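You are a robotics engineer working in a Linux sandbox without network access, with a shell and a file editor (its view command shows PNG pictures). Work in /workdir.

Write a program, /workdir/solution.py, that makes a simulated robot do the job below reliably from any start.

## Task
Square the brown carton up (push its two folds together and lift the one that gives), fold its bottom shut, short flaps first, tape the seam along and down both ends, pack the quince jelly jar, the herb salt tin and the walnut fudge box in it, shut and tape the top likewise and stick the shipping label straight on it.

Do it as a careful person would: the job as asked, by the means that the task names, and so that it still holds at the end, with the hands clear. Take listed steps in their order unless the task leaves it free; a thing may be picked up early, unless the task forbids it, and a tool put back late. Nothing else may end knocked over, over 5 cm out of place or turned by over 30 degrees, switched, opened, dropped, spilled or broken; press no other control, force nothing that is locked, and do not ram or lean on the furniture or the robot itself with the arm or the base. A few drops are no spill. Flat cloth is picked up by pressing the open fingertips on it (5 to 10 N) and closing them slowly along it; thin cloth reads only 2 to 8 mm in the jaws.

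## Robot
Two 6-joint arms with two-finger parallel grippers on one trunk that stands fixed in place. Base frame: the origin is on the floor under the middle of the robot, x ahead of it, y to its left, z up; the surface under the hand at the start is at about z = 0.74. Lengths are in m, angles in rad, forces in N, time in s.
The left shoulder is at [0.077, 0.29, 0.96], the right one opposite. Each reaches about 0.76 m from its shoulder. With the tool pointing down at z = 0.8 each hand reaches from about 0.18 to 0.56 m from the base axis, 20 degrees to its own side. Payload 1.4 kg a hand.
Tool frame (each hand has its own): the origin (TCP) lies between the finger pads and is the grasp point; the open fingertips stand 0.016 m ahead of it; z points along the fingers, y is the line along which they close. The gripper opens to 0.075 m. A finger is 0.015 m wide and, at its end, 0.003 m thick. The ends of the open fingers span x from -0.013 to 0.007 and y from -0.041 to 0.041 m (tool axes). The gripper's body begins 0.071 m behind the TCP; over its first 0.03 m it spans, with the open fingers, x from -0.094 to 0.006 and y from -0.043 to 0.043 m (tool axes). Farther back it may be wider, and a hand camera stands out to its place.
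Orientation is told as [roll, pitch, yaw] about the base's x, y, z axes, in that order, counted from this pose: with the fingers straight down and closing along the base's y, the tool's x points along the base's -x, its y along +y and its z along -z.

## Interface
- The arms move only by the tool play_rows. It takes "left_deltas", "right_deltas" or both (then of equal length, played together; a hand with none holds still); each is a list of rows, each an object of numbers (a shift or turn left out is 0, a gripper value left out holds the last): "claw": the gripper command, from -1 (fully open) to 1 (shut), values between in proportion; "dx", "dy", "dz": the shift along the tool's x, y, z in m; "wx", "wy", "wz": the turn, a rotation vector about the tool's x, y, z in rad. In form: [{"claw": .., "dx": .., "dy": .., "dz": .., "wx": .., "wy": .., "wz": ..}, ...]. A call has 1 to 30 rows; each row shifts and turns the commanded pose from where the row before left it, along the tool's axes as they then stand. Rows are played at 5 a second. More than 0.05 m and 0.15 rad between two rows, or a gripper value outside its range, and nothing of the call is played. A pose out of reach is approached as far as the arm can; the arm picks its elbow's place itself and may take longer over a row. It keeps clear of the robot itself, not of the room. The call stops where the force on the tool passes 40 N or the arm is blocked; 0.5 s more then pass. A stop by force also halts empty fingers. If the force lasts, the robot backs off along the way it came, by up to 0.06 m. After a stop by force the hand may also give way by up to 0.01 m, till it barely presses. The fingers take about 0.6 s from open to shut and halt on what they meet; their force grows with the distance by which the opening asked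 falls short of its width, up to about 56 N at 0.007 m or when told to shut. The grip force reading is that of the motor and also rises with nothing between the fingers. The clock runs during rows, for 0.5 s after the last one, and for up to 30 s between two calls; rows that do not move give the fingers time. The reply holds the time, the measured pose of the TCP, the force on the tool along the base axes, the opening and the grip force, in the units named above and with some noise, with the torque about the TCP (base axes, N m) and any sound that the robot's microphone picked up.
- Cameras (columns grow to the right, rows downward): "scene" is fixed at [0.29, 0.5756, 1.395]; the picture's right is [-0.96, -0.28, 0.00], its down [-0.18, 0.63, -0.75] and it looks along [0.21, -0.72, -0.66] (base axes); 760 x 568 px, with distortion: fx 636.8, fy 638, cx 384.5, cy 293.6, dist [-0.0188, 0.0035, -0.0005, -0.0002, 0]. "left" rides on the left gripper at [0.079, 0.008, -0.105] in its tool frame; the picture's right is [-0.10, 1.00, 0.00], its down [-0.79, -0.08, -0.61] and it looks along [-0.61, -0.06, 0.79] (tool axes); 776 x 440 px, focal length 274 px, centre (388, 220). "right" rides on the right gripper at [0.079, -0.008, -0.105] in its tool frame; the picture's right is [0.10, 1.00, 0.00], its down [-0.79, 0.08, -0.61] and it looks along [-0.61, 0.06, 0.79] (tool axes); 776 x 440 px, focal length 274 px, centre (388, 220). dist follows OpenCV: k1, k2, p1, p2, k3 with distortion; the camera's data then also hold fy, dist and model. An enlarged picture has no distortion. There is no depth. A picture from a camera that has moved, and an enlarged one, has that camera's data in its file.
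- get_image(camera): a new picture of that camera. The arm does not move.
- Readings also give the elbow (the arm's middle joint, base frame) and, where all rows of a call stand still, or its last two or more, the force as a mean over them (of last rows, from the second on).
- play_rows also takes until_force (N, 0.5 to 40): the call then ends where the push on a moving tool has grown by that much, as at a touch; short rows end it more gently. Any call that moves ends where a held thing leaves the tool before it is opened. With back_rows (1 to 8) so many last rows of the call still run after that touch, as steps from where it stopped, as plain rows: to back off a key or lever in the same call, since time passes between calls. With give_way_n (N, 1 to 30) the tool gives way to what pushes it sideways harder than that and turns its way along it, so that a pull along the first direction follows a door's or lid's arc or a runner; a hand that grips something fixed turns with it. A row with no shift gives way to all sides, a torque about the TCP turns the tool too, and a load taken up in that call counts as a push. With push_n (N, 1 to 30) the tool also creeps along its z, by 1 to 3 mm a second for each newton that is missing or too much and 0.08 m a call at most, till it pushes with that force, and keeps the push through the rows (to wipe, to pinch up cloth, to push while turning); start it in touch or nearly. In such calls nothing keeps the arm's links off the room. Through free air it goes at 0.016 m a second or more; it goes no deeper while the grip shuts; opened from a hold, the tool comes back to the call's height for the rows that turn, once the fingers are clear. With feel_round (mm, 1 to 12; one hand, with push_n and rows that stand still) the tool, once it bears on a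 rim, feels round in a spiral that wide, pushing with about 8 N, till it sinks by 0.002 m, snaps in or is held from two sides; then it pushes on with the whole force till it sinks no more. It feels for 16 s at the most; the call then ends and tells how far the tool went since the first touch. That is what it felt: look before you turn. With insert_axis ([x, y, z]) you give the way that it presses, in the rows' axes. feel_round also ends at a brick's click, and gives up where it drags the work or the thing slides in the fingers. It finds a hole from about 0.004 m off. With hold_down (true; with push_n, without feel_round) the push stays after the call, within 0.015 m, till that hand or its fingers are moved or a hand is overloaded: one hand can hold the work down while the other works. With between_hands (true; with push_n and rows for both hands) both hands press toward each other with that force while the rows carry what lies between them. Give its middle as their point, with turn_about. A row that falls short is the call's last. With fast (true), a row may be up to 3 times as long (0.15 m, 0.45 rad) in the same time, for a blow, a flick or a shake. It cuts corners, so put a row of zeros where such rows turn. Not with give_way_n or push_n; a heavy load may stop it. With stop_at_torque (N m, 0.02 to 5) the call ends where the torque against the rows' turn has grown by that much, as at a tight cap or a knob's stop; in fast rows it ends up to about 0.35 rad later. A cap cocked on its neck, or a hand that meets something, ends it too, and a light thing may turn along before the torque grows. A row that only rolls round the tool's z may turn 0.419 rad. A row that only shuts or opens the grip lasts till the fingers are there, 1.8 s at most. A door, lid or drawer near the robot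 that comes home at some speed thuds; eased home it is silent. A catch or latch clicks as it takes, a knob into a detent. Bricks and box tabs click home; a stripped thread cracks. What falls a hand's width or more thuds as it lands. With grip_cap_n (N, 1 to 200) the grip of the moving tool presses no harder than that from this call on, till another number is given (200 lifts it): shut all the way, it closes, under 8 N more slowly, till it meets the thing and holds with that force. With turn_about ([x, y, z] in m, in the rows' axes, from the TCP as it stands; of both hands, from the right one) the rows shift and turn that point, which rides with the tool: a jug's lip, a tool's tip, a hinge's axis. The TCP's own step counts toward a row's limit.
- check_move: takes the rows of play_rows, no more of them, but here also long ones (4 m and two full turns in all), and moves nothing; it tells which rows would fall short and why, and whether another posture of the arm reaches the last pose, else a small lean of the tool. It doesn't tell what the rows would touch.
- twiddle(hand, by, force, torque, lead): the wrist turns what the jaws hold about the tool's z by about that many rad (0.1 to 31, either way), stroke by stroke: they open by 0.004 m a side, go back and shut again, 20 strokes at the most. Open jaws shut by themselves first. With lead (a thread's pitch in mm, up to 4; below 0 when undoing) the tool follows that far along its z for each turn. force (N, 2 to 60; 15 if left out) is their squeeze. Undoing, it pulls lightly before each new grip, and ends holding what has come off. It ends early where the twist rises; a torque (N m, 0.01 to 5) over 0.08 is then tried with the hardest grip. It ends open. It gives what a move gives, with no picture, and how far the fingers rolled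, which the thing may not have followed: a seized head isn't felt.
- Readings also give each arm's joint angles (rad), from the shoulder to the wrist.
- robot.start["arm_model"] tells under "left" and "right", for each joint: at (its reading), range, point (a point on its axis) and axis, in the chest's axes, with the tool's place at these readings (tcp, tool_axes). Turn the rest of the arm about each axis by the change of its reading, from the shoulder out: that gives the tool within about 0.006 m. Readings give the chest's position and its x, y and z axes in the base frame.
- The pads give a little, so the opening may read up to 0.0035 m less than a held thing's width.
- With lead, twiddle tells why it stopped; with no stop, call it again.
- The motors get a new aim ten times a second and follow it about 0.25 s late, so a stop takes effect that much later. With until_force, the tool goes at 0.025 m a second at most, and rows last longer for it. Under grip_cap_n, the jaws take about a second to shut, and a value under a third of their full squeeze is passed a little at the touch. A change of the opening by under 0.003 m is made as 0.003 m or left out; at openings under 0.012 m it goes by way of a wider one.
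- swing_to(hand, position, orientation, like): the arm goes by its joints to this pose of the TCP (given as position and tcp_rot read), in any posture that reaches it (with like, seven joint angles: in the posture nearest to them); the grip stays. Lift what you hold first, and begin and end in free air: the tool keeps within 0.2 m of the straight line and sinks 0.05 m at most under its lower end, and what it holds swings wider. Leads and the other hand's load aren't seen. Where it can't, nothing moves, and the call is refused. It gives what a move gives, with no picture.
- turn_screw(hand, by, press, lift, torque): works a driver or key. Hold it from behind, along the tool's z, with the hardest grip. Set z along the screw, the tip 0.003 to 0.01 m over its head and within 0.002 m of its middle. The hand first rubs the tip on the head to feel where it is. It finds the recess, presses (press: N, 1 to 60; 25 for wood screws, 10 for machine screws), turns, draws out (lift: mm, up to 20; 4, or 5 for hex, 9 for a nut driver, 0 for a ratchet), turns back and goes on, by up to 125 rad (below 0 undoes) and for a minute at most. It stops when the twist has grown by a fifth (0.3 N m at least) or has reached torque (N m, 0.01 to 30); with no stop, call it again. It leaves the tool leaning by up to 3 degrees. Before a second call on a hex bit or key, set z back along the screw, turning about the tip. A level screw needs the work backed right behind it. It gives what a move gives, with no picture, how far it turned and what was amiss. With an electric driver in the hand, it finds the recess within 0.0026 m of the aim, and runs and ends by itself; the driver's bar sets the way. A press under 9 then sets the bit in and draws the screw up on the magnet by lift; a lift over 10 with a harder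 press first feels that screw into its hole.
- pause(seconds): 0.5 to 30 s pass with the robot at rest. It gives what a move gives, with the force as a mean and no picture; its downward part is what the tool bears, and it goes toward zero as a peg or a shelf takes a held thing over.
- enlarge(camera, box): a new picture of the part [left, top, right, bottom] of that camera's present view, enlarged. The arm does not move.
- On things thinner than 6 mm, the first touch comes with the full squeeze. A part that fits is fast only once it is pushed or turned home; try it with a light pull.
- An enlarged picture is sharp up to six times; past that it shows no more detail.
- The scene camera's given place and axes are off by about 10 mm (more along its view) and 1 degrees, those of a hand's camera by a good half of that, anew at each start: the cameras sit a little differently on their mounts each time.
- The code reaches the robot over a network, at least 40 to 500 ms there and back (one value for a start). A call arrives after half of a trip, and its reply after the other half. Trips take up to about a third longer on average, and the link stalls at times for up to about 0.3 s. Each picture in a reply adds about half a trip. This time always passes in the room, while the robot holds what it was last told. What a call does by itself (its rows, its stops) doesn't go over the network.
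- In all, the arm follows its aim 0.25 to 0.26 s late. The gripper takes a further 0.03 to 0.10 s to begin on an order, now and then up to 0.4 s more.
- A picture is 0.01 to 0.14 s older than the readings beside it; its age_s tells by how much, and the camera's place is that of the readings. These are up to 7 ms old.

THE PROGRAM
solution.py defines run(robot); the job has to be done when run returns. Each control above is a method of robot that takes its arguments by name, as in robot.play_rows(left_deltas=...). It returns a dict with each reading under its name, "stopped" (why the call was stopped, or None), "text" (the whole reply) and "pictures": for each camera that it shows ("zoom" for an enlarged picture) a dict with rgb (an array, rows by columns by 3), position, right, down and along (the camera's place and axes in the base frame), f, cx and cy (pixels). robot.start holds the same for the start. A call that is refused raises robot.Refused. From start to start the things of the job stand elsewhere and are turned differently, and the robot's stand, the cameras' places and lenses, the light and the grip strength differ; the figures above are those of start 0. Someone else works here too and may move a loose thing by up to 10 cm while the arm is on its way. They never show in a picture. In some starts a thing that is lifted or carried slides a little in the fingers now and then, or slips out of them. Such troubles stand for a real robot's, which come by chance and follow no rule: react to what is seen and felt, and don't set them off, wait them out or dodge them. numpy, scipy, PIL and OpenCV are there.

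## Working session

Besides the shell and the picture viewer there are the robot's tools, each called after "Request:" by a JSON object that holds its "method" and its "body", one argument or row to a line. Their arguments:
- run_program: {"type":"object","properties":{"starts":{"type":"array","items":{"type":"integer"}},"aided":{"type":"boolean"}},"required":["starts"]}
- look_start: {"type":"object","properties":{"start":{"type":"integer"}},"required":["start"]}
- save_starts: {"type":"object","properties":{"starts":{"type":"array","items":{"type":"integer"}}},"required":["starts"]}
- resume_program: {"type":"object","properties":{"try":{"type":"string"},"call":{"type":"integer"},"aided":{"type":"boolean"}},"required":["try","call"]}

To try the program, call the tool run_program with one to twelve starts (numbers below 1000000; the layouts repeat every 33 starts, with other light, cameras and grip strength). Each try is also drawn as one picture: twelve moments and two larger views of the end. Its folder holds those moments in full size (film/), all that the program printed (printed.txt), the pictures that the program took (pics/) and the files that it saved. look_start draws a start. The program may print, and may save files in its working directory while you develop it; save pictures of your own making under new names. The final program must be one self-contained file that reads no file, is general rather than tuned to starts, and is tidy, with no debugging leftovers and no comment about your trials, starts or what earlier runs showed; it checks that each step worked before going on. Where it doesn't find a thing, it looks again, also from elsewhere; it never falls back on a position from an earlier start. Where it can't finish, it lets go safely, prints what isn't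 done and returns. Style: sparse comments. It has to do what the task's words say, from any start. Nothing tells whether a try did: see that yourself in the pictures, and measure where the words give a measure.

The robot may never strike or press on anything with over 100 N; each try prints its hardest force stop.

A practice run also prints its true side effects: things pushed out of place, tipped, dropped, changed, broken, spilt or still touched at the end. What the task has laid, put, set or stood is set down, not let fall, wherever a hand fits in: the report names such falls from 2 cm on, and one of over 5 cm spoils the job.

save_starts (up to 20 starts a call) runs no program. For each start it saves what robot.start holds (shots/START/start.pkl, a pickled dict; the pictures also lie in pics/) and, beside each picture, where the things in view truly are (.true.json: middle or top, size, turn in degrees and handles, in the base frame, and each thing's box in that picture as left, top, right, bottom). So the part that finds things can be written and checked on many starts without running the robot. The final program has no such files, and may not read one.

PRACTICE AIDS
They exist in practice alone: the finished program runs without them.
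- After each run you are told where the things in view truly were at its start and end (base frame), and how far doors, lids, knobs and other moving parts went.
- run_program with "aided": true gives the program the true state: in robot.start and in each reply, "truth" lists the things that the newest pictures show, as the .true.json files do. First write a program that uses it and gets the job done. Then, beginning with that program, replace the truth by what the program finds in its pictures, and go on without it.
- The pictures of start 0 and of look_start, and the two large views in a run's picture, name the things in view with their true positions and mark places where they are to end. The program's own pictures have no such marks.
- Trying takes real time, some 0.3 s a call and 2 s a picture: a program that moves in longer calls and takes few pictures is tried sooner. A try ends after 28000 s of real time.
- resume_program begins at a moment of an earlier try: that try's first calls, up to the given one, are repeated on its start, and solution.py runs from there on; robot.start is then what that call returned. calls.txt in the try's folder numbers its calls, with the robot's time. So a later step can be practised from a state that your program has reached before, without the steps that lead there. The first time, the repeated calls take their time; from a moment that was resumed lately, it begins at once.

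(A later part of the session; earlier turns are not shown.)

```bash
cd /workdir; cat src/i_shut.py src/k_tape.py
```

```text
# ---------------------------------------------------------------- shutting an end

def fold_short_flaps(rig):
    """Each hand bends a short flap in with the pad of a finger, both at once so that the carton stays put."""
    c, flaps, width = rig.carton, dict(zip(HANDS, SHORTS)), 0.04
    most = {'left': 124 if c.upright() else 140, 'right': 140}  # the left flap must not be bent onto the tin
    slant, tilt, side = grid(range(-48, 49, 8), range(0, 61, 6), (-1, 1))
    R = rx(-rad(tilt)) @ slanted(slant, side)
    pads = np.c_[0 * side + 0.003, -side * width / 2, 0 * side + 0.014]
    options = pose(R) @ shift(-pads)
    points = hand_points(width)
    points = points[points[:, 2] < -0.012]
    creases = {hand: c.flap(*flaps[hand], 0) for hand in HANDS}
    F = {hand: pose(axes(creases[other_of(hand)][:3, 3] - T[:3, 3], T[:3, 0]), T[:3, 3])
         for hand, T in creases.items()}

    def spot(hand, part, out=0.0, up=0.0):
        return F[hand] @ shift(rx(rad(most[hand]) * part) @ [0, 0.055 + up, -CARD / 2 - out])

    def bent(part):
        return c.but(flaps={flaps[hand]: rad(most[hand]) * part for hand in HANDS})

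    H = {}
    for hand in HANDS * 2:
        other = other_of(hand)
        stages = [(spot(hand, *way), {**rig.solids(carton=bent(way[0]).solids([flaps[hand]])),
                                      **(arm_solids(other, spot(other, *way) @ H[other], width) if H else {})})
                  for way in ((0, .025, .03), (0,), (.3,), (.6,), (.92,))]
        k = select(hand, 'fold a short flap', options, stages, points, abs(slant) * .003 + abs(tilt - 15) * .006, .015)
        H[hand], rig[hand].point = options[k], pads[k]

    def follow(parts, force, step, *off):
        pushes = {hand: F[hand][:3, :3] @ rx(rad(most[hand]) * parts[-1]) @ EZ * force for hand in HANDS}
        rig.move(**{hand: [spot(hand, part, *off) @ H[hand] for part in parts] for hand in HANDS}, step=step,
                 pushes=pushes)

    rig.travel(**{hand: spot(hand, 0, .025, .03) @ H[hand] for hand in HANDS}, jaws=dict.fromkeys(HANDS, width))
    rig.confirm()
    rig.expect(bent(0.58))
    follow([0], 0, .015, .008)
    rig.settle(*HANDS)
    follow([.06], 2.5, .012)
    for first, last in ((.06, .22), (.22, .5), (.5, .75), (.75, 1)):
        follow(np.linspace(first, last, 5), 3.3, .012)
    rig.call('pause', seconds=4)
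    rig.debug('bent')
    follow(np.linspace(1, .47, 8), 0, .02)
    rig.move(**{hand: rig[hand].aim @ shift(-EZ * .03) for hand in HANDS})
    for arm in rig.arms.values():
        arm.point = TIP
    rig.review()


def pinch_end(rig, flap, others):
    """The left hand takes an upright long flap by its near end. Returns the hold."""
    c, way = rig.carton, 1 if flap == FRONT else -1
    holds, slant, _ = pinches(way * np.arange(48, 97, 8), -way * np.array([.08, .07]), 0.018)
    stages = [(c.flap(*flap, rad(angle)), {**rig.solids(carton=c.solids([flap, *SHORTS])), **others})
              for angle in (0, 40, 75)] + [(c.flap(*flap, rad(80)), TRUNK, -EZ * 3)]
    H = holds[select('left', 'bend a long flap', holds, stages, hand_points(0.01), abs(abs(slant) - 80) * .002)]
    A = c.flap(*flap) @ H
    rig.travel(left=A @ shift(-EZ * 0.045), jaws={'left': 0.04})
    rig.confirm()
    rig.expect(c.but(flaps={flap: rad(45), **dict.fromkeys(SHORTS, rad(87))}))
    rig.move(left=A, step=0.015)
    rig.settle('left')
    rig.grip('left', [.02, .01, 0], 4)
    pinched(rig, 'left')
    return H


def bend(rig, flap, H, first, last, down):
    poses = [rig.carton.flap(*flap, rad(angle)) @ H for angle in np.linspace(first, last, 8)]
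    rig.move(left=poses, step=0.012, pushes={'left': -EZ * down})


def let_spring(rig, flap, H):
    bend(rig, flap, H, 80, 48, 0)
    rig.grip('left', 0.025, 3)
    rig.move(left=rig['left'].aim @ shift(-EZ * 0.05), step=0.02)
    rig.review()


def bend_front_flap(rig):
    """Bends the first long flap till it stays half shut, while the right hand holds the short ones down."""
    c = rig.carton
    lid = c.lid()
    tilt, aside = grid(range(12, 29, 2), np.arange(.02, .041, .004))
    holds = pose(rx(-rad(tilt)) @ axes(-EZ, EY), np.c_[0 * tilt, aside, 0 * tilt - 0.017]) @ shift(-TIP)
    back = min(0, np.degrees(c.flaps.get(BACK, 0)))
    stages = [(lid @ shift([0, .015, .06]), rig.solids(carton=c.folded(0, back, 80).solids())),
              *((lid, rig.solids(carton=c.folded(angle, back).solids(SHORTS))) for angle in (0, 20, 40, 60, 75))]
    hold = lid @ holds[select('right', 'hold the short flaps', holds, stages, hand_points(OPEN))]
    H = pinch_end(rig, FRONT, arm_solids('right', hold, OPEN))
    rig.travel(right=raised(hold, 0.02) @ shift(-EZ * 0.05), jaws={'right': OPEN})
    rig.settle('right')
    rig.move(right=[raised(hold, 0.008) @ shift(-EZ * 0.04), hold], step=0.015, pushes={'right': -EZ * 4})
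    rig.press(right=-EZ * 6)
    rig.debug('held')
    need(rig['right'].now()[2, 3] < hold[2, 3] + 0.018, 'the short flaps do not go down')
    bend(rig, FRONT, H, 0, 80, 2)
    rig.debug('rolled')
    rig.move(right=hold @ shift(-EZ * 0.06), pushes={'right': 0 * EZ})
    rig.believe(c.folded(80, 0, 90))
    rig.travel(right=REST['right'])
    let_spring(rig, FRONT, H)


def bend_back_flap(rig):
    H = pinch_end(rig, BACK, {})
    rig.press(left=-EZ * 2.5)
    bend(rig, BACK, H, 0, 80, 2.5)
    rig.call('pause', seconds=4)
    rig.debug('rolled')
    let_spring(rig, BACK, H)


def hold_shut(rig, others):
    """The left hand presses both long flaps down with its open fingertips, and stays clear of the other solids."""
    shut, point = rig.carton.folded(90, 90, 90), np.array([.005, 0, .016])
    lid = shut.lid()
    tilt, along = grid(range(30, 76, 5), (.04, .06, .08))
    holds = pose(ry(rad(tilt)) @ axes(-EZ, EX), along[:, None] * EX) @ shift(-point)
    around = rig.solids(carton=shut.solids([FRONT, BACK, *SHORTS]))
    stages = [(raised(lid, 0.07), rig.solids()), *((lid, {**around, **solids}) for solids in others)]
    H = lid @ holds[select('left', 'hold the flaps down', holds, stages, hand_points(.03), tilt * .004 + along * 2, .02)]
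    rig['left'].point = point
    rig.things['carton'] = shut.folded(40, 40).solids()
    rig.travel(left=raised(H, 0.08), jaws={'left': OPEN})
    rig.confirm()
    rig.expect(shut, shut.folded(48, 48, 87))
    rig.move(left=raised(H, 0.05))
    rig.settle('left')
    angles, radius = rad(np.r_[np.linspace(40, 90, 14), 90, 90]), 0.058
    widths = np.minimum(OPEN, SHORT + CARD - 2 * radius * np.sin(angles) + CARD * np.cos(angles))
    pushes = -EZ * np.interp(np.arange(16), [-1, 3, 8, 15], [0, 5, 8, 11])[:, None]
    rig.play({'left': [raised(H, radius * np.cos(angle)) for angle in angles]}, {'left': widths}, {'left': pushes})
    rig.debug('pressed')
    need(rig['left'].now()[2, 3] < H[2, 3] + 0.012, 'the long flaps do not go down')
    rig.believe(shut)
    return rig.see_carton(shut)
# ---------------------------------------------------------------- taping

# The roller's way: mm along the seam, mm over the lid, the handle's rise in degrees, N along, N up, and rows.
FAR_HALF = np.array([
    (-150, -48, 82, 0, 0, 0), (-135, -48, 84, 0, 0, 3), (-120.5, -48, 84, 1.5, 0, 4), (-120.5, -48, 84, 5.5, .5, 5),
    (-120.5, -35, 84, 5.5, .8, 3), (-120.5, -22, 84, 5.5, .8, 3), (-120.5, -8, 84, 5.5, .8, 3),
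    (-120.5, -8, 84, 1.5, .5, 3), (-118.5, 6, 84, 1.5, .3, 2), (-110, 9, 83, 1.5, -.5, 2), (-110, 8.4, 82, 2.7, -5, 3),
    (-110, 9, 82, 1, -.5, 3), (-97, 13, 80, 1, 0, 3), (-97, 12, 80, .5, -6, 3), (-60, 12, 68, .5, -6, 5)])
NEAR_HALF = np.array([
    FAR_HALF[-1], (0, 12, 56, .5, -6, 6), (50, 12, 48, .5, -6, 5), (98, 12, 43, .5, -6, 5), (100, 12, 42, .5, -2, 2),
    (110, 8.4, 42, 0, -1.5, 2), (110, 8.4, 42, -1.8, -5, 3), (111, 9, 41, 0, -1, 3), (121.5, 3, 39, 0, -.3, 2),
    (120.5, -9, 36, -1, -.3, 2), (120.5, -9, 36, -5.5, -.5, 4), (120.5, -22, 31, -5.5, -.8, 3),
    (120.5, -33, 30, -5.5, -.8, 3), (120.5, -43, 30, -5.5, -.8, 3)])
CUTS = np.array([NEAR_HALF[-1], *((120.5, -46, rise, -4.5, -.3, 3) for rise in range(38, 69, 6))])
BACKHAND = pose(ry(-rad(20)) @ axes(-EZ, EX), [-.045, -.017, .008]) @ shift(-TIP)
FOREHANDS = pose(ry(-rad(np.arange(10, 36, 6.0))) @ axes(-EZ, -EX), [-.06, -.017, .012]) @ shift(-TIP)


def gun_at(along, up, rise):
    """The gun's frame in the lid's."""
    R = ry(-rad(rise)) @ np.array([[-1.0, 0, 0], [0, 0, 1], [0, 1, 0]])
    return pose(R, np.array([along, 0, up]) / 1000) @ shift(-ROLLER)


def backhand_merit(rig, G):
    return best_of('right', BACKHAND[None], over(rig, 'gun', G), hand_points(.055))[1]


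def stage_gun(rig):
    """Lays the tape gun aside, turned so that the right hand can take it as it has to for taping."""
    G, points = rig.places['gun'], points_of('gun')
    x, y, yaw = grid(np.arange(.3, .53, .02), np.arange(-.74, -.5, .02), rad(np.arange(0, 61, 10)))
    spots = pose(rz(yaw), np.c_[x, y, 0 * x + TABLE])
    P = apply(spots, points[::2])
    busy = rings(SPOT[False], .2, [TABLE])
    if rig.carton.angle == FLAT:
        busy = np.vstack([busy, apply(flat_goal(rig), [[.3, -.1, 0], [.3, 0, 0], [.26, .12, 0]])])
    away = np.linalg.norm(P[:, :, None, :2] - busy[:, :2], axis=3).min((1, 2))
    cost = 8 * np.maximum(0, 0.1 - away) + np.hypot(x - .37, y + .66)
    cost += 99 * ((rig.on_table(apply(spots, [.03, 0, 0])) < 0.05) | (rig.room(P, ['gun']).min(1) < 0.02))
    best = (-9, None, None)
    for k in np.argsort(cost)[:150]:
        if 1 - cost[k] > best[0] and (merit := backhand_merit(rig, spots[k])) > 0.3:
            stages = over(rig, 'gun', spots[k]) + over(rig, 'gun', G)
            j, other = best_of('right', FOREHANDS, stages, hand_points(.055), room=.012)
            best = max(best, (min(merit, other) - cost[k], spots[k], j), key=lambda plan: plan[0])
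    need(best[0] > -1, 'there is no room for the tape gun')
    pick_up(rig, 'right', 'gun', FOREHANDS, 0.1 * np.abs(np.arange(len(FOREHANDS)) - best[2]))
    if rig.home is None:
        rig.home = rig.places['gun']
    put_down(rig, 'right', best[1])


def return_gun(rig):
    stages = over(rig, 'gun', rig.home)
    merits = [best_of('right', H[None], stages, hand_points(.055), room=.012)[1] for H in FOREHANDS]
    pick_up(rig, 'right', 'gun', FOREHANDS, -np.array(merits))
    put_down(rig, 'right', rig.home)


def gun_sweep(rig, lid, H, legs, asked=False):
    """The right arm and the gun as solids at each leg, where they stand or where they are asked to."""
    sweep = []
    for *place, along, up, _ in legs:
        T = lid @ gun_at(*place) @ H
        if asked:
            T = fk('right', rig['right'].asked(T, lid[:3, :3] @ [along, 0, up]))
        sweep.append({**arm_solids('right', T, GRIPS['gun'][0]), **solids_of('gun', T @ inv(H))})
    return sweep


def roll_on(rig, lid, H, legs):
    """Goes from the first leg to the last, and lets the arm catch up after each."""
    for start, (*place, along, up, rows) in zip(legs, legs[1:]):
        path = [lid @ gun_at(*point) @ H for point in np.linspace(start[:3], place, int(rows) + 1)[1:]]
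        rig.play({'right': path}, pushes={'right': lid[:3, :3] @ [along, 0, up]})
        rig.debug_roller(lid, H, place, along, up)


def cut_tape(rig, lid, H):
    """Tips the gun till the blade is heard to cut, and draws it off the wall."""
    for legs in zip(CUTS, CUTS[1:]):
        roll_on(rig, lid, H, legs)
        if rig.sounds[-1:] == ['snap'] and legs[1][2] > 45:
            break
    along, up, rise = legs[1][:3]
    roll_on(rig, lid, H, [legs[1], (along, up, rise, 0, 0, 3), (along + 25, up, rise, 0, 0, 4)])


def hold_aside(rig, lid, H):
    """The left hand leaves the seam and holds the carton by the far edge of its lid."""
    arm, P = rig['left'], lid @ shift([.06, -.06, 0])
    late = NEAR_HALF[[2, 6, 11, 13]]
    stages = [(P, {**rig.solids(), **solids}) for solids in gun_sweep(rig, lid, H, [NEAR_HALF[0], *late])]
    stages += [(P, grown(solids, 0.02), -EZ * 15) for solids in gun_sweep(rig, lid, H, [*late, CUTS[5]], True)]
    hold, merit = choose('left', stages, lambda R: 0.4 * np.arccos(-R[:, 2, 2]))
    need(merit > 0.1, 'the left hand finds no way to hold the carton')
    rig.press(left=0 * EZ)
    rig.move(left=raised(arm.aim, 0.025))
    arm.point = TIP
    rig.travel(left=raised(P @ hold, 0.025), jaws={'left': 0})
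    rig.move(left=P @ hold, step=0.01, pushes={'left': -EZ * 3})
    rig.press(left=-EZ * 15)


def tape_cover(views, F, lengths):
    """How much of a stretch along the frame's x is seen to be redder than the card beside it; nan if out of sight."""
    along, across = np.meshgrid(lengths, (-.055, .055, -.008, .008))
    P, rises = apply(F, np.stack([along, across, 0 * along], -1)), []
    for view in views:
        if unit(view.eye - F[:3, 3]) @ F[:3, 2] > 0.3:
            red = view.read(view.tinted((1, 0, 0), 1), P)
            rises.append(red[2:] - np.fmin(*red[:2]))
    rises = np.ma.median(np.ma.masked_invalid(np.reshape(rises, (-1, 2, len(lengths)))), 0) if rises else None
    return np.nan if rises is None or rises.count() < 0.7 * rises.size else (rises > 0.12).mean()


def taped(rig):
    """Whether tape is seen all along the seam and down both ends."""
    lid = rig.see_carton(rig.carton).lid()
    views = rig.glance(rig.carton.points())
    for hand, way, lengths in (('right', 0, np.arange(-.1, .101, .01)), ('right', -1, np.arange(-.005, .0151, .004)),
                               ('left', 1, np.arange(-.015, .0051, .004))):
        F = lid @ pose(ry(way * np.pi / 2), [way * (LONG / 2 + CARD), 0, -.025 * abs(way)])
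        for aside in (0, .5, -.5):
            if np.isnan(tape_cover(views, F, lengths)):
                views += rig.visit(hand, F[:3, 3], aside * F[:3, 1] - F[:3, 2] - 0.7 * EZ, 0.26)
        rig.debug_tape(views, F, lengths)
        if tape_cover(views, F, lengths) < 0.8:
            return False
    return True


def tape(rig):
    """Shuts the long flaps and runs one strip up the far wall, along the seam and down the near wall."""
    if backhand_merit(rig, rig.places['gun']) < 0.15:
        stage_gun(rig)
    lid = hold_shut(rig, gun_sweep(rig, rig.carton.lid(), BACKHAND, FAR_HALF[[1, 6, 9, -1]])).lid()
    H = pick_up(rig, 'right', 'gun', BACKHAND[None])
    rig['right'].point = apply(inv(H), ROLLER)
    rig.travel(right=lid @ gun_at(*FAR_HALF[0, :3]) @ H)
    rig.settle('right')
    rig.press(left=-EZ * 17)
    rig.mark('ready%d' % rig.carton.upright())
    lay_strip(rig, lid, H)


def lay_strip(rig, lid, H):
    rig.sounds.clear()
    roll_on(rig, lid, H, FAR_HALF)
    hold_aside(rig, lid, H)
    roll_on(rig, lid, H, NEAR_HALF[:-1])
    whole = 'snap' not in rig.sounds
    roll_on(rig, lid, H, NEAR_HALF[-2:])
    cut_tape(rig, lid, H)
    rig.debug('cut')
    rig.press(left=0 * EZ)
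    rig.move(left=raised(rig['left'].aim, 0.03))
    rig.debug('lifted')
    rig.travel(left=REST['left'])
    rig.debug('left gone')
    put_down(rig, 'right', rig.places['gun'])
    need(taped(rig) and whole, 'the tape does not run all the way')
```

```bash
cd /workdir; cat src/j_pack.py src/l_label.py
```

```text
# ---------------------------------------------------------------- loose things

# For each: its width in the jaws, their opening, their squeeze, its weight and its centre of mass.
GRIPS = {'box': (.05, OPEN, 12, 1.2, (0, 0, .018)), 'jar': (.054, OPEN, 25, 2.2, (0, 0, .037)),
         'tin': (.052, OPEN, 20, 1.2, (0, 0, .03)), 'gun': (.022, .055, 200, 4.5, (.02, 0, .029))}
# For each good: its place on the carton's floor, its lean toward the middle, the tool's pitch, and the grip's place.
STOWAGE = {'box': ((0, -.038), -20, -5, .01), 'jar': ((0, .034), 12, 10, 0), 'tin': ((.067, .03), 12, 5, 0)}
FLOOR = 2 * CARD + 0.0005


def over(rig, name, G):
    return [(raised(G, up), rig.solids(None, [name])) for up in (0, .06)]


def pick_up(rig, hand, name, holds, cost=0.0):
    """Takes a thing with the best of the holds and lifts it a little. Returns the hold as it came out."""
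    arm, (width, jaws, squeeze, weight, centre) = rig[hand], GRIPS[name]
    for _ in range(5):
        before = rig.places[name]
        roll = np.abs(ik(hand, before @ holds)[0][:, 5]) * 0.05
        H = holds[select(hand, f'take the {name}', holds, over(rig, name, before), hand_points(jaws), cost + roll)]
        rig.travel(**{hand: raised(before @ H, 0.065)}, jaws={hand: jaws})
        G = rig.see(name, hand)
        if (np.array(gap(G, before)) > [0.02, 0.2]).any():
            continue
        rig.move(**{hand: [raised(G @ H, 0.045), G @ H]}, step=0.02)
        rig.settle(hand)
        rig.grip(hand, 0, grip_cap_n=squeeze)
        if abs(arm.width - width) < 0.006:
            H = inv(G) @ arm.now()
            arm.carry(apply(inv(H), points_of(name)), weight, apply(inv(H), centre), (name, H))
            del rig.things[name]
            rig.move(**{hand: raised(G @ H, 0.03)}, step=0.02)
            return H
        let_go(rig, hand, jaws)
        rig.move(**{hand: raised(G @ H, 0.065)})
    raise Failed(f'the {name} could not be gripped')


def let_go(rig, hand, width):
    rig[hand].carry()
    rig[hand].point = TIP
    rig.grip(hand, width, 4, grip_cap_n=200)


def put_down(rig, hand, G):
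    name, H = rig[hand].held
    rig.travel(**{hand: raised(G @ H, 0.03)})
    rig.move(**{hand: raised(G @ H, 0.004)}, step=0.012)
    rig[hand].carry()
    rig.note(name, G)
    rig.move(**{hand: raised(G @ H, -0.001)}, step=0.005)
    let_go(rig, hand, GRIPS[name][1])
    rig.move(**{hand: raised(G @ H, 0.065)})
    rig.see(name, hand)


def holds_on(name, pitches, along=0.0):
    """The tool's poses on a good, with the fingertips a little under its top, and the pitch of each."""
    yaw, pitch = grid((0, 180) if name == 'box' else range(0, 360, 15), pitches)
    R = rz(rad(yaw)) @ ry(rad(pitch)) @ axes(-EZ, EX)
    depth = 0.018 if name == 'box' else 0.023
    return pose(R, rz(rad(yaw)) @ EX * along + EZ * (GOODS[name][2] - depth)) @ shift(-TIP), pitch


def move_good(rig, name, spots, cost, suits=lambda G: True):
    """The left hand takes a good to the cheapest free spot that suits."""
    holds, pitch = holds_on(name, range(-45, 36, 10))
    radius, P = np.hypot(*GOODS[name][:2]) / 2, np.c_[spots, np.full(len(spots), TABLE + 0.015)]
    cost = cost + 8 * np.maximum(0, radius + 0.035 - rig.room(P, [name]))
    inside = rig.on_table(P)
    spots = spots[inside > 0.036][np.argsort((cost + 5 * np.maximum(0, 0.055 - inside))[inside > 0.036])][:60]
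    need(len(spots), f'there is no room for the {name}')
    turns = pose(rz(rad(np.arange(0, 360, 10))))
    reach = np.mean([ik('left', planar(*spot, 0) @ turns[::3, None] @ holds)[1] > 0.3 for spot in spots[:20]], (0, 1))
    H = pick_up(rig, 'left', name, holds, abs(abs(pitch) - 20) * .008 - reach)
    for spot in spots:
        G = planar(*spot, 0)
        q, margin = ik('left', G @ turns @ H)
        good = (rig.room(apply(G @ turns, points_of(name)), [name]).min(1) > 0.015) & (margin > 0.15)
        good[good] = [suits(G @ turn) for turn in turns[good]]
        k, merit = best_of('left', turns @ H, over(rig, name, G), hand_points(OPEN), 0, abs(q[:, 5]) * 0.1 + ~good, 0.012)
        if merit > 0.5 and good[k]:
            put_down(rig, 'left', G @ turns[k])
            return
    raise Failed(f'there is no room for the {name}')


def make_room(rig, flat, sliding):
    """Moves the goods that stand where the carton or the left hand will pass."""
    half = Carton(flat, rad(45))
    states = [Carton(flat, FLAT), Carton(flat, rad(105)), *plan_standing(rig, half)[3],
              *(standing(*SPOT[False], rad(angle)) for angle in (45, 90, 140)), standing(*TURNED)]
    hand = [flat @ on_strip(-.145, 0) @ plan_opening(rig, flat)[0]]
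    if sliding:
        hand += [T @ shift(-EX * .01) @ plan_slide(rig, rig.carton.frame, flat)[0]['left'] for T in (rig.carton.frame, flat)]
    swept = np.vstack([*(state.points() for state in states), *apply(np.array(hand), hand_points(0))])
    spots = np.c_[tuple(grid(np.arange(.27, .55, .02), np.arange(0, .42, .02)))]
    for name in sorted(GOODS, key=lambda name: -rig.places[name][1, 3]):
        low = swept[swept[:, 2] < TABLE + GOODS[name][2] + 0.03]
        if distance(rig.things[name][''], low).min() < 0.025:
            away = np.linalg.norm(spots[:, None] - low[:, :2], axis=2).min(1) - GOODS[name][0] / 2
            near = np.linalg.norm(spots - rig.places[name][:2, 3], axis=1)
            move_good(rig, name, spots, near + 10 * np.maximum(0, 0.05 - away))


def stow(rig, name):
    """The right hand sets a good down in the carton, leaning so that the hand stays clear of the walls."""
    (x, y), lean, pitch, along = STOWAGE[name]
    holds = holds_on(name, [pitch], along)[0]

    def in_reach(G):
        return best_of('right', holds, over(rig, name, G), hand_points(OPEN), room=0.012)[1] > 0.6

    if not in_reach(rig.places[name]):
        spots = np.c_[tuple(grid(np.arange(.29, .48, .02), np.arange(-.06, .11, .02)))]
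        move_good(rig, name, spots, np.linalg.norm(spots - [.32, -.02], axis=1), in_reach)
    rig.travel(left=REST['left'])
    pick_up(rig, 'right', name, holds)
    lid = rig.see_carton(rig.carton).lid()
    floor = planar(*lid[:2, 3], heading(lid[:3, 0]), TABLE + FLOOR)
    edge = -np.sign(y) * GOODS[name][1] / 2 * EY

    def inside(up, part):
        T = floor @ shift(np.array([x, y * part, up]) + edge) @ pose(rx(rad(lean) * part)) @ shift(-edge)
        return within_reach('right', T @ holds[0])

    way = [inside(*point) for point in ((.205, 0), (.15, 0), (.1, .3), (.06, .75), (.015, 1))]
    rig.travel(right=way[0])
    rig.move(right=way[1:], step=0.025)
    rig.settle('right')
    rig.move(right=inside(-0.002, 1), step=0.008)
    rig.debug('stowed')
    let_go(rig, 'right', GOODS[name][1] + 0.01)
    del rig.places[name]
    rig.move(right=[inside(0, 1) @ shift(-EZ * 0.03), *way[2:0:-1], inside(0.18, 0)], step=0.025)
    rig.travel(right=REST['right'])
# ---------------------------------------------------------------- the label

def plan_label(rig, L, lid):
    """A pinch on the label's overhanging corner, how the label tips in it on the stand, and its place on the lid."""
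    slant, side, roll, turn, first, last = grid(range(15, 76, 15), (-1, 1), (-1, 1), (0, 180), range(0, 31, 5),
                                                (5, 10, 15))
    ahead, up = np.c_[np.cos(rad(slant)), -side * np.sin(rad(slant)), 0 * slant], roll[:, None] * EZ
    tips = np.c_[0 * slant - 0.03, side * 0.02, 0 * slant]
    holds = pose(np.stack([np.cross(up, ahead), up, ahead], -1), tips) @ shift(-TIP)

    def tipped(pitch, across):
        corner = np.c_[0 * slant + LABEL[0] / 2, -side * across, 0 * slant]
        return shift(corner) @ pose(rotv(np.cross(EZ, ahead) * rad(pitch)[:, None])) @ shift(-corner)

    taken = tipped(first, 0.02)
    places = pose(rz(rad(turn))) @ shift(side[:, None] * EY * 0.037)
    laid = places @ tipped(last, LABEL[1] / 2)
    meeting = pose((taken @ holds)[:, :3, :3], tips) @ shift(-TIP)
    low = pose((laid @ holds)[:, :3, :3], apply(places @ holds, TIP) + EZ * 0.006) @ shift(-TIP)
    options = np.array([meeting @ shift(-EZ * 0.04), meeting, taken @ holds, laid @ holds, low @ shift(-EZ * 0.04)])
    points = hand_points(0.01)
    k = select('left', 'place the label', options, [(T, rig.solids()) for T in (L, L, L, lid, lid)],
               points[points[:, 2] < -0.012], first * .012 + last * .015 + abs(slant - 60) * .003, 0.008)
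    return holds[k], meeting[k], taken[k], places[k], laid[k], low[k]


def take_label(rig, lid):
    """The left hand pinches the label's overhanging corner and lifts it off its stand. Returns the plan for it."""
    L = raised(rig.see('label', 'left', closely=True), LABEL_HEIGHT)
    H, meeting, taken, place, laid, low = plan_label(rig, L, lid)
    rig.travel(left=L @ meeting @ shift(-EZ * 0.04), jaws={'left': 0.035})
    rig.move(left=L @ meeting, step=0.015)
    rig.settle('left')
    parts = np.linspace(0, 1, 7)
    rig.play({'left': [between(L @ meeting, L @ taken @ H, t) for t in parts] + [L @ taken @ H] * 2},
             {'left': 0.024 * (1 - parts)})
    rig.move(left=raised(rig['left'].aim, 0.025), step=0.008)
    rig['left'].carry(apply(inv(H), shell([*-LABEL / 2, 0], [*LABEL / 2, 0], .02)))
    return H, lid @ place, lid @ laid @ H, lid @ low


def see_label(rig, L, loose):
    """How the label lies off the pose L, as a motion in the level plane, and how much of its outline is there."""
    def motion(x):
        return shift(L[:3, 3] + [*x[:2], 0]) @ pose(rz(x[2])) @ shift(-L[:3, 3])

    def model(x):
        return [([plate(nudge(motion(x) @ L, [0, 0, *x[3:], 0]), -LABEL / 2, LABEL / 2, 0)], LIGHT)]

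    views = rig.glance(apply(L, shell([-.09] * 3, [.09] * 3, 1)))
    for aside in (.5, 0, None):
        x, share, errors = fit(views, model, np.zeros(6), [.01, .01, .2, *np.array([.005, .15, .15]) * loose],
                               (.02, .012, .008, .004, .003))
        rig.debug_label(views, L, x, share, errors)
        if aside is None or (share > 0.6 and errors[:2].max() < 0.003):
            return motion(x), share
        views += rig.visit('right', L[:3, 3], [.3, aside, -1], 0.28)


def stick_label(rig):
    """The left hand lays the label on one half of the lid; the right one presses it on, part by part."""
    left, lid = rig['left'], rig.see_carton(rig.carton).lid()
    H, D, T, low = take_label(rig, lid)
    rig.travel(left=raised(T, 0.03))
    rig.settle('left')
    left.carry()
    off, share = see_label(rig, left.now() @ inv(H), 1)
    need(share > 0.3, 'the label is not in the fingers')
    back = rig.see_carton(rig.carton).lid() @ inv(lid)
    D, T, low = back @ D, back @ inv(off) @ T, back @ inv(off) @ low
    dabs = [D @ shift([u, v, 0]) for u, v in ((.025, 0), (.042, 0), (.008, 0), (-.012, 0), (-.04, 0))]
    stages = [*((dabs[0], {**rig.solids(), **arm_solids('left', low @ shift(-EZ * back), .01)}) for back in (0, .04)),
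              (raised(dabs[0], .04), {**rig.solids(), **arm_solids('left', raised(T, .03), .01)}),
              (dabs[1], rig.solids()), (dabs[-1], rig.solids())]
    K, merit = choose('right', stages, lambda R: 0.5 * np.arccos(-R[:, 2, 2]))
    need(merit > 0.1, 'the right hand finds no way to press the label on')

    def dab(P):
        rig.move(right=[raised(P @ K, .015), raised(P @ K, .003)], step=.015)
        rig.move(right=P @ K, step=.005, pushes={'right': -EZ * 6})

    def lift():
        rig.press(right=0 * EZ)
        rig.move(right=raised(rig['right'].aim, .015))

    rig.move(left=raised(T, 0.02))
    rig.settle('left')
    rig.move(left=[T, low], step=.008)
    rig.travel(right=raised(dabs[0] @ K, .04), jaws={'right': 0})
    dab(dabs[0])
    rig.grip('left', .008, 3)
    rig.move(left=raised(low, .002) @ shift(-EZ * .04), step=.008)
    rig.travel(left=REST['left'])
    for P in dabs[1:]:
        lift()
        dab(P)
    lift()
    rig.travel(right=REST['right'])
    rig.label = D


def check_label(rig):
    off, share = see_label(rig, rig.label, 0.02)
    need(share > 0.3, 'the label is not on the lid')
    need(abs(heading(off[:3, 0])) < rad(10), 'the label is on askew')
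```

```bash
cd /workdir; cat src/e_camera.py src/g_seeing.py
```

```text
# ---------------------------------------------------------------- pictures

def camera_pose(data):
    u, _, v = np.linalg.svd(np.c_[data['right'], data['down'], data['along']])
    return pose(u @ v, data['position'])


def polygon(solid):
    _, half, radius = solid
    if not radius:
        return half[:2] * [[1, 1], [-1, 1], [-1, -1], [1, -1]]
    return rings([0, 0], radius + half[0], [0], 24)[:, :2]


def pierces(solids, eye, rays):
    """Which of the rays from the eye meet a solid."""
    hit = np.zeros(len(rays), bool)
    for solid in solids:
        frame, half, _ = solid
        corners = polygon(solid)
        outward = unit(np.cross(np.c_[np.roll(corners, -1, 0) - corners, np.zeros(len(corners))], EZ))
        normals = np.vstack([outward, EZ, -EZ])
        room = np.r_[(outward[:, :2] * corners).sum(1), half[2], half[2]] - normals @ apply(frame, eye)
        slope = normals @ frame[:3, :3] @ rays.T
        t = room[:, None] / np.where(slope == 0, 1e-12, slope)
        hit |= np.where(slope < 0, t, 0).max(0) < np.where(slope >= 0, t, np.inf).min(0)
    return hit


def outline(solids, eye, spacing):
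    """Points on the solids' joint outline as the eye sees it, the way out at each, and the solid it belongs to."""
    points, directions, owners = [], [], []
    for k, solid in enumerate(solids):
        flat = polygon(solid)
        low, high = (apply(inv(solid[0]), np.c_[flat, np.full(len(flat), s * solid[1][2])]) for s in (-1, 1))
        starts = np.vstack([low, high, low])
        spans = np.vstack([np.roll(low, -1, 0), np.roll(high, -1, 0), high]) - starts
        counts = np.round(np.linalg.norm(spans, axis=1) / spacing + 0.25 * bool(solid[2])).astype(int)
        edge = np.repeat(np.arange(len(counts)), counts)
        part = (np.arange(len(edge)) - (np.cumsum(counts) - counts)[edge] + 0.5) / counts[edge]
        points.append(starts[edge] + spans[edge] * part[:, None])
        directions.append(spans[edge])
        owners.append(np.full(len(edge), k))
    P = np.vstack(points)
    side = unit(np.cross(np.vstack(directions), P - eye))
    one, other = (pierces(solids, eye, P + s * 1e-4 * side - eye) for s in (1, -1))
    keep = one != other
    return P[keep], np.where(one[:, None], -side, side)[keep], np.concatenate(owners)[keep]


class View:
    """A picture as logarithms (red over green, green over blue, lightness), without what the robot hides."""

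    def __init__(self, camera, data, T, blockers):
        self.camera, self.T, self.rgb = camera, T, data['rgb']
        self.f, self.centre = data['f'], np.array([data['cx'], data['cy']]) - 0.5
        height, width = self.rgb.shape[:2]
        rows, columns = grid(np.arange(1.5, height, 4), np.arange(1.5, width, 4))
        hidden = pierces(blockers, self.eye, self.rays(np.c_[columns, rows]) @ T[:3, :3].T)
        hidden = cv2.dilate(hidden.reshape(len(set(rows)), -1).astype(np.uint8), np.ones((3, 3)))
        self.free = cv2.resize(hidden, (width, height), interpolation=cv2.INTER_NEAREST) == 0
        red, green, blue = np.log(cv2.GaussianBlur(self.rgb.astype(np.float32), (0, 0), 0.6) + 4).transpose(2, 0, 1)
        self.colour = np.dstack([red - green, green - blue, (red + green + blue) / 3])
        self.colour[~self.free] = np.nan

    @property
    def eye(self):
        return self.T[:3, 3]

    def rays(self, pixels):
        return np.c_[(pixels - self.centre) / self.f, np.ones(len(pixels))]

    def pixels(self, P):
        Y = (P - self.eye) @ self.T[:3, :3]
        return np.where(Y[..., 2:] > 0.02, Y[..., :2] / np.maximum(Y[..., 2:], 0.02) * self.f + self.centre, -99)

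    def pixel_size(self, P):
        return np.linalg.norm(P - self.eye, axis=-1) / self.f

    def tinted(self, tint, blur=0.0):
        F = self.colour @ np.float32(tint)
        if blur > 0.8:
            weight = cv2.GaussianBlur(self.free.astype(np.float32), (0, 0), blur)
            F = np.where(self.free, cv2.GaussianBlur(np.nan_to_num(F), (0, 0), blur) / (weight + 1e-6), np.nan)
        return F

    def read(self, F, P, order=1):
        return map_coordinates(F, np.moveaxis(self.pixels(P)[..., ::-1], -1, 0), order=order, cval=np.nan)

    def edges(self, solids, tint, reach):
        """Outline points in view, their ways out, solids, and how far out the tint drops (nan where it doesn't)."""
        P, side, owner = outline(solids, self.eye, 0.006)
        if not len(P):
            return P, side, owner, np.zeros(0)
        half = np.maximum(reach / 5, 1.6 * self.pixel_size(P))[:, None, None]
        F = self.tinted(tint, 0.35 * np.median(half[:, 0, 0] / self.pixel_size(P)))
        across = np.linspace(-reach, reach, 25)
        line = P[:, None] + across[:, None] * side[:, None]
        along = unit(np.cross(side, P - self.eye))[:, None] * 0.0015
        drop = sum(self.read(F, line + k * along - half * side[:, None]) -
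                   self.read(F, line + k * along + half * side[:, None]) for k in (-1, 0, 1)) / 3
        seen = np.isfinite(drop[:, 9:16]).all(1)
        drop = drop[seen]
        k = np.clip(np.nan_to_num(np.minimum(drop, 1 + drop / 9) * (1 - 0.4 * (across / reach) ** 2)).argmax(1), 3, 21)
        near = np.take_along_axis(drop, k[:, None] + np.arange(-3, 4), 1)
        peak = np.nan_to_num(near).argmax(1)
        a, b, c = np.take_along_axis(near, np.clip(peak, 1, 5)[:, None] + np.arange(-1, 2), 1).T
        offset = across[k + peak - 3] + (a - c) / np.minimum(a - 2 * b + c, -1e-9) * reach / 24
        return P[seen], side[seen], owner[seen], np.where((b > 0.35) & (b >= a) & (b >= c), offset, np.nan)


def scan(views, model, guesses, radius, step):
    """The best of the guesses (x, y, ...), each shifted all over a disc, and how much of its outline is there.

    model(guess) lists the parts of a thing, each as its solids and the tint under which they stand out.
    """
    dx, dy = grid(*[np.arange(-round(radius / step), round(radius / step) + 1) * step] * 2)
    shifts = np.c_[dx, dy, 0 * dx][np.hypot(dx, dy) <= radius + 1e-6]
    middle = np.r_[guesses[0][:2], TABLE]
    maps = [[view.tinted(tint, 0.35 * step / view.pixel_size(middle)) for view in views]
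            for _, tint in model(guesses[0])]
    best = (-1, guesses[0])
    for x in guesses:
        found, seen = 0, 25
        for (solids, _), pictures in zip(model(x), maps):
            for view, F in zip(views, pictures):
                P, side, _ = (part[::1 + len(part) // 40] for part in outline(solids, view.eye, 0.008))
                inner, outer = (view.read(F, P + s * step * side + shifts[:, None], 0) for s in (-0.9, 0.9))
                drop = np.clip(inner - outer, -0.5, 1) - 0.6 * np.clip(np.abs(inner - outer) - 3, 0, 1)
                found, seen = found + np.nansum(drop, 1), seen + np.isfinite(drop).sum(1)
        k = np.argmax(found / seen)
        if (found / seen)[k] > best[0]:
            best = ((found / seen)[k], np.r_[x[:2] + shifts[k, :2], x[2:]])
    return best[1], best[0]


def fit(views, model, x, spread, reaches=(.012, .008, .004, .003)):
    """Fits a model's outline to the views. Returns its numbers, the share of outline found, and their errors."""
    x, first, prior = np.array(x, float), np.array(x, float), np.array(spread) ** -2.0
    for reach in reaches:
        slopes, offsets, weights = [], [], []
        for (solids, tint), *others in zip(model(x), *(model(x + d) for d in np.eye(len(x)) * 1e-5)):
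            moves = [inv(np.array([s[0] for s in other])) @ np.array([s[0] for s in solids]) for other, _ in others]
            for view in views:
                P, side, owner, offset = view.edges(solids, tint, reach)
                slopes.append(np.array([((M[owner, :3, :3] @ P[..., None])[..., 0] + M[owner, :3, 3] - P) * side
                                        for M in moves]).sum(-1).T / 1e-5)
                offsets.append(offset)
                weights.append(np.full(len(P), 0.0012 ** -2 * 8 / (30 + len(P))))
        J, offset, weight = np.vstack(slopes), np.concatenate(offsets), np.concatenate(weights)
        weight, offset = np.where(np.isfinite(offset), weight, 0), np.nan_to_num(offset, nan=1.0)
        step = np.zeros(len(x))
        for _ in range(6):
            w = weight / (1 + ((offset - J @ step) / (reach / 3 + 0.0005)) ** 2) ** 2
            H = J.T @ (J * w[:, None]) + np.diag(prior)
            step = np.linalg.solve(H, J.T @ (w * offset) + prior * (first - x))
        x = x + step
    share = (np.abs(offset - J @ step) < 0.0025).sum() / (len(offset) + 5)
    return x, share, np.sqrt(np.diag(np.linalg.inv(H)))


def view_pose(rig, hand, target, direction, distance, spread=24):
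    """A free pose from which the hand's camera sees the target, beside the fingers, along about that direction."""
    arm = rig[hand]
    sight = axes(direction, [.3, .5, .1])
    sights, cost = variants(sight, (sight[:, 0], spread), (sight[:, 1], spread), weight=0.6)
    sights, cost = sights[::3], cost[::3]
    u, v, roll = grid((-.5, 0, .5), (-.45, -.25), rad(np.arange(0, 360, 20)))
    inside = rz(roll) @ np.array([axes([a, b, 1], EX).T for a, b in zip(u, v)])
    cameras = pose(sights[:, None] @ inside, (target - sights[:, :, 2] * distance)[:, None])
    options = cameras.reshape(-1, 4, 4) @ inv(arm.mount @ arm.lens)
    cost = (cost[:, None] + abs(u) * 0.2).ravel()
    cost += 0.05 * np.abs(ik(hand, options)[0] - ik(hand, arm.aim)[0]).max(1)
    points = np.vstack([hand_points(OPEN), arm.load])
    return options[select(hand, 'look', options, [(np.eye(4), rig.solids(hand))], points, cost, 0.03)]
# ---------------------------------------------------------------- seeing the things

# Weights on a view's colours under which each kind of surface stands out from the table by about 1.
CARDBOARD, LIT_CARDBOARD = (0, 3, .5), (0, 1.5, 1.2)
PURPLE, GOLD, GREEN, RED, LIGHT, DARK = (0, -1.5, 0), (-.5, 1.5, 1), (-2.5, .3, 0), (1, -1, 0), (0, -.5, 1), (0, 0, -1)
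FLAT = rad(2)


def plate(T, lo, hi, z):
    return box(T, [*lo, z - 1e-4], [*hi, z])


def disc(T, radius, z):
    return cylinder(T, radius, z - 1e-4, z)


def flat_carton(x):
    panels = Carton(planar(*x), FLAT).panels()
    return [([plate(T, lo[:2], hi[:2], lo[2]) for name, T, lo, hi in panels if np.ravel(name)[0] in ('left', 'back')],
             LIT_CARDBOARD)]


def appearance(name):
    """The model of a loose thing, by its x, y and yaw."""
    def model(x):
        T = planar(*x)
        if name == 'box':
            return [(list(solids_of(name, T).values()), PURPLE)]
        if name == 'jar':
            return [([disc(T, .0235, .073)], GOLD)]
        if name == 'tin':
            return [([disc(T, .0265, .059)], (0, 0, 1.3)), ([cylinder(T, .0255, 0, .04)], GREEN)]
        if name == 'gun':
            return [([box(T, [-.149, -.027, .014], [-.026, -.007, .044]), disc(T @ shift([.037, .008, 0]), .0365, .053)], RED)]
        return [([plate(T, -LABEL / 2, LABEL / 2, LABEL_HEIGHT)], LIGHT)]
    return model


SYMMETRY = {'box': np.pi, 'jar': 0, 'tin': 0, 'gun': 2 * np.pi, 'label': np.pi}


def find(views, name, middle, radius):
    """Looks for a thing all over a disc. Returns its x, y and yaw, and the share of its outline that is there."""
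    model, step = appearance(name), 0.008
    yaws = np.arange(0, SYMMETRY[name] + 1e-6, rad(8 if name == 'gun' else 15))
    x = scan(views, model, [(*middle, yaw) for yaw in yaws], radius, step)[0]
    return fit(views, model, x, (.02, .02, .2 if SYMMETRY[name] else 1e-6))[:2]


def find_flat(views):
    """The flat carton's x, y and yaw; the slots between its flaps tell which way round it lies."""
    def sheet(x):
        return [([plate(planar(*x), [-.177, -.125], [.177, .125], .01)], CARDBOARD)]

    def slot_darkness(x):
        P = np.stack(np.meshgrid(np.arange(.02, .06, .002), np.arange(.065, .11, .005), [.011]), -1)[:, :, 0]
        light = np.array([view.read(view.colour[..., 2], apply(planar(*x), P * [1, end, 1])).mean(0)
                          for view in views for end in ENDS.values()])
        return np.nansum(np.median(light, 1) - light.min(1))

    x, score = scan(views[::2], sheet, [(.45, -.17, yaw) for yaw in rad(np.arange(0, 180, 8))], 0.3, 0.016)
    need(score > 0.3, 'the flat carton is not to be seen')
    x = fit(views, sheet, x, (.03, .03, .2), (.02, .012))[0]
    ways = [np.r_[x[:2] - rz(yaw)[:2, 0] * SHORT / 2, yaw] for yaw in (x[2], x[2] - np.pi)]
    return fit(views, flat_carton, max(ways, key=slot_darkness), (.03, .03, .2))[0]


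def fit_carton(views, c, radius):
    """Fits the carton's place and folds. Returns it, the share of its outline that is there, and the error left."""
    middle, flat = c.middle(), c.angle == FLAT
    loose = [(name, end) for name in CREASE for end in ENDS if not flat and c.flaps.get((name, end)) != np.pi / 2]
    stiff = flat or len(loose) < 8
    spread = [.02, .02, .15, 1e-4 if flat else .02 if stiff else .15, *(.2 if end == 'bottom' else .06 for _, end in loose)]

    def shaped(x):
        return c.but(planar(*x[:3], 0) @ shift(-middle * [1, 1, 0]) @ c.frame, c.angle + x[3] * (not flat),
                     {key: c.flaps.get(key, 0) + bend for key, bend in zip(loose, x[4:])})

    def model(x):
        s = shaped(x)
        return flat_carton([*s.frame[:2, 3], heading(s.frame[:3, 0])]) if flat else [(list(s.solids().values()), CARDBOARD)]

    x = np.r_[middle[:2], np.zeros(len(spread) - 2)]
    if radius:
        x = scan(views, model, [x + turn * np.eye(len(x))[2] for turn in rad(np.arange(-24, 25, 8))], radius, 0.01)[0]
    x, share, errors = fit(views, model, x, spread, (.02, .012, .008, .005, .004))
    return shaped(x), share, np.linalg.norm(errors[:4] * [1, 1, .1, .07])


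def short_of_flap(view, C, tip):
    """How far the flat carton's upper flap begins beyond a fingertip, along the carton's y."""
    eye, tip = apply(inv(C), [view.eye, tip])
    level = eye + (tip - eye) * (eye[2] - 0.0095) / (eye[2] - tip[2])
    offsets = np.arange(-160, 141) / 4000
    P = apply(C, level + np.stack(np.meshgrid(np.arange(-.04, -.009, .002), offsets, [0]), -1)[:, :, 0])
    light, tan = (np.ma.masked_invalid(view.read(view.tinted(tint), P)).mean(1).filled(np.nan)
                  for tint in ((0, 0, 1), CARDBOARD))
    line = np.minimum(np.roll(light, 8), np.roll(light, -8)) - light
    score = line + np.roll(line, 30) + np.roll(tan, 18) - np.roll(tan, 42)
    return offsets[45 + np.nan_to_num(score[45:-10], nan=-9).argmax()]


def plan_view(views, things):
    """Cells on the table's plane, and how much lighter than the table each mostly looks (nan at known things)."""
    cells = np.stack(np.meshgrid(np.arange(10, 90) / 100, np.arange(-100, 55) / 100, [TABLE]), -1)[:, :, 0]
    known = [solid for solids in things.values() for solid in solids.values()]
    away = np.min([distance(solid, cells + EZ * z) for solid in known for z in (.005, .03)], 0)
    beside = np.min([distance(solid, cells) for solid in things['carton'].values()], 0) < 0.06
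    layers = []
    for camera in {view.camera for view in views}:
        light = np.array([np.where(pierces(known, view.eye, cells.reshape(-1, 3) - view.eye).reshape(away.shape),
                                   np.nan, view.read(view.tinted((0, 1, 1), 1.5), cells, 0))
                          for view in views if view.camera == camera])
        layers += list(light - np.nanmedian(light[:, beside & (away > 0.02)]))
    return cells, np.where(away > 0.025, np.ma.median(np.ma.masked_invalid(layers), 0).filled(np.nan), np.nan)


def map_table(views, things, middle):
    """A frame on the table's right front corner (x to the back), its width, and boxes round unknown things on it."""
    cells, light = plan_view(views, things)
    along, deep = np.meshgrid(np.arange(-100, 101) / 100, np.arange(-35, 36) / 100)

    def turned(yaw):
        P = apply(planar(*middle, yaw), np.stack([deep, along, 0 * deep], -1))
        return map_coordinates(light, (P - cells[0, 0])[..., 1::-1].transpose(2, 0, 1) * 100, order=1, cval=np.nan)

    def edge(F):
        step = np.nansum(np.clip(F[:-2] - F[2:], -0.25, 0.25), 1)
        return step.max(), step.argmax() + 1

    yaw = max(rad(np.arange(-60, 60, 1.0)), key=lambda yaw: edge(turned(yaw)[:30, 50:150])[0])
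    F = turned(yaw)
    front = edge(F[:30, 50:150])[1]
    right, left = (1 - edge(side[:70])[1] / 100 for side in (F[front:].T, F[front:].T[::-1]))
    table, others = planar(*middle, yaw) @ shift([deep[front, 0], -right, 0]), {}
    P = apply(inv(table), cells)
    on = (P[..., 0] > 0.03) & (P[..., 1] > 0.03) & (P[..., 1] < right + left - 0.03) & (cells[..., 0] > 0.2)
    odd = cv2.morphologyEx(np.uint8(on & ((light > 0.6) | (light < -0.45))), cv2.MORPH_OPEN, np.ones((5, 5)))
    count, patches = cv2.connectedComponents(odd)
    for k in range(1, count):
        lo, hi = P[patches == k].min(0), P[patches == k].max(0)
        others[k] = box(table, lo, hi + EZ * min((hi - lo).max() / 2, 0.2))
    return table, right + left, others
```

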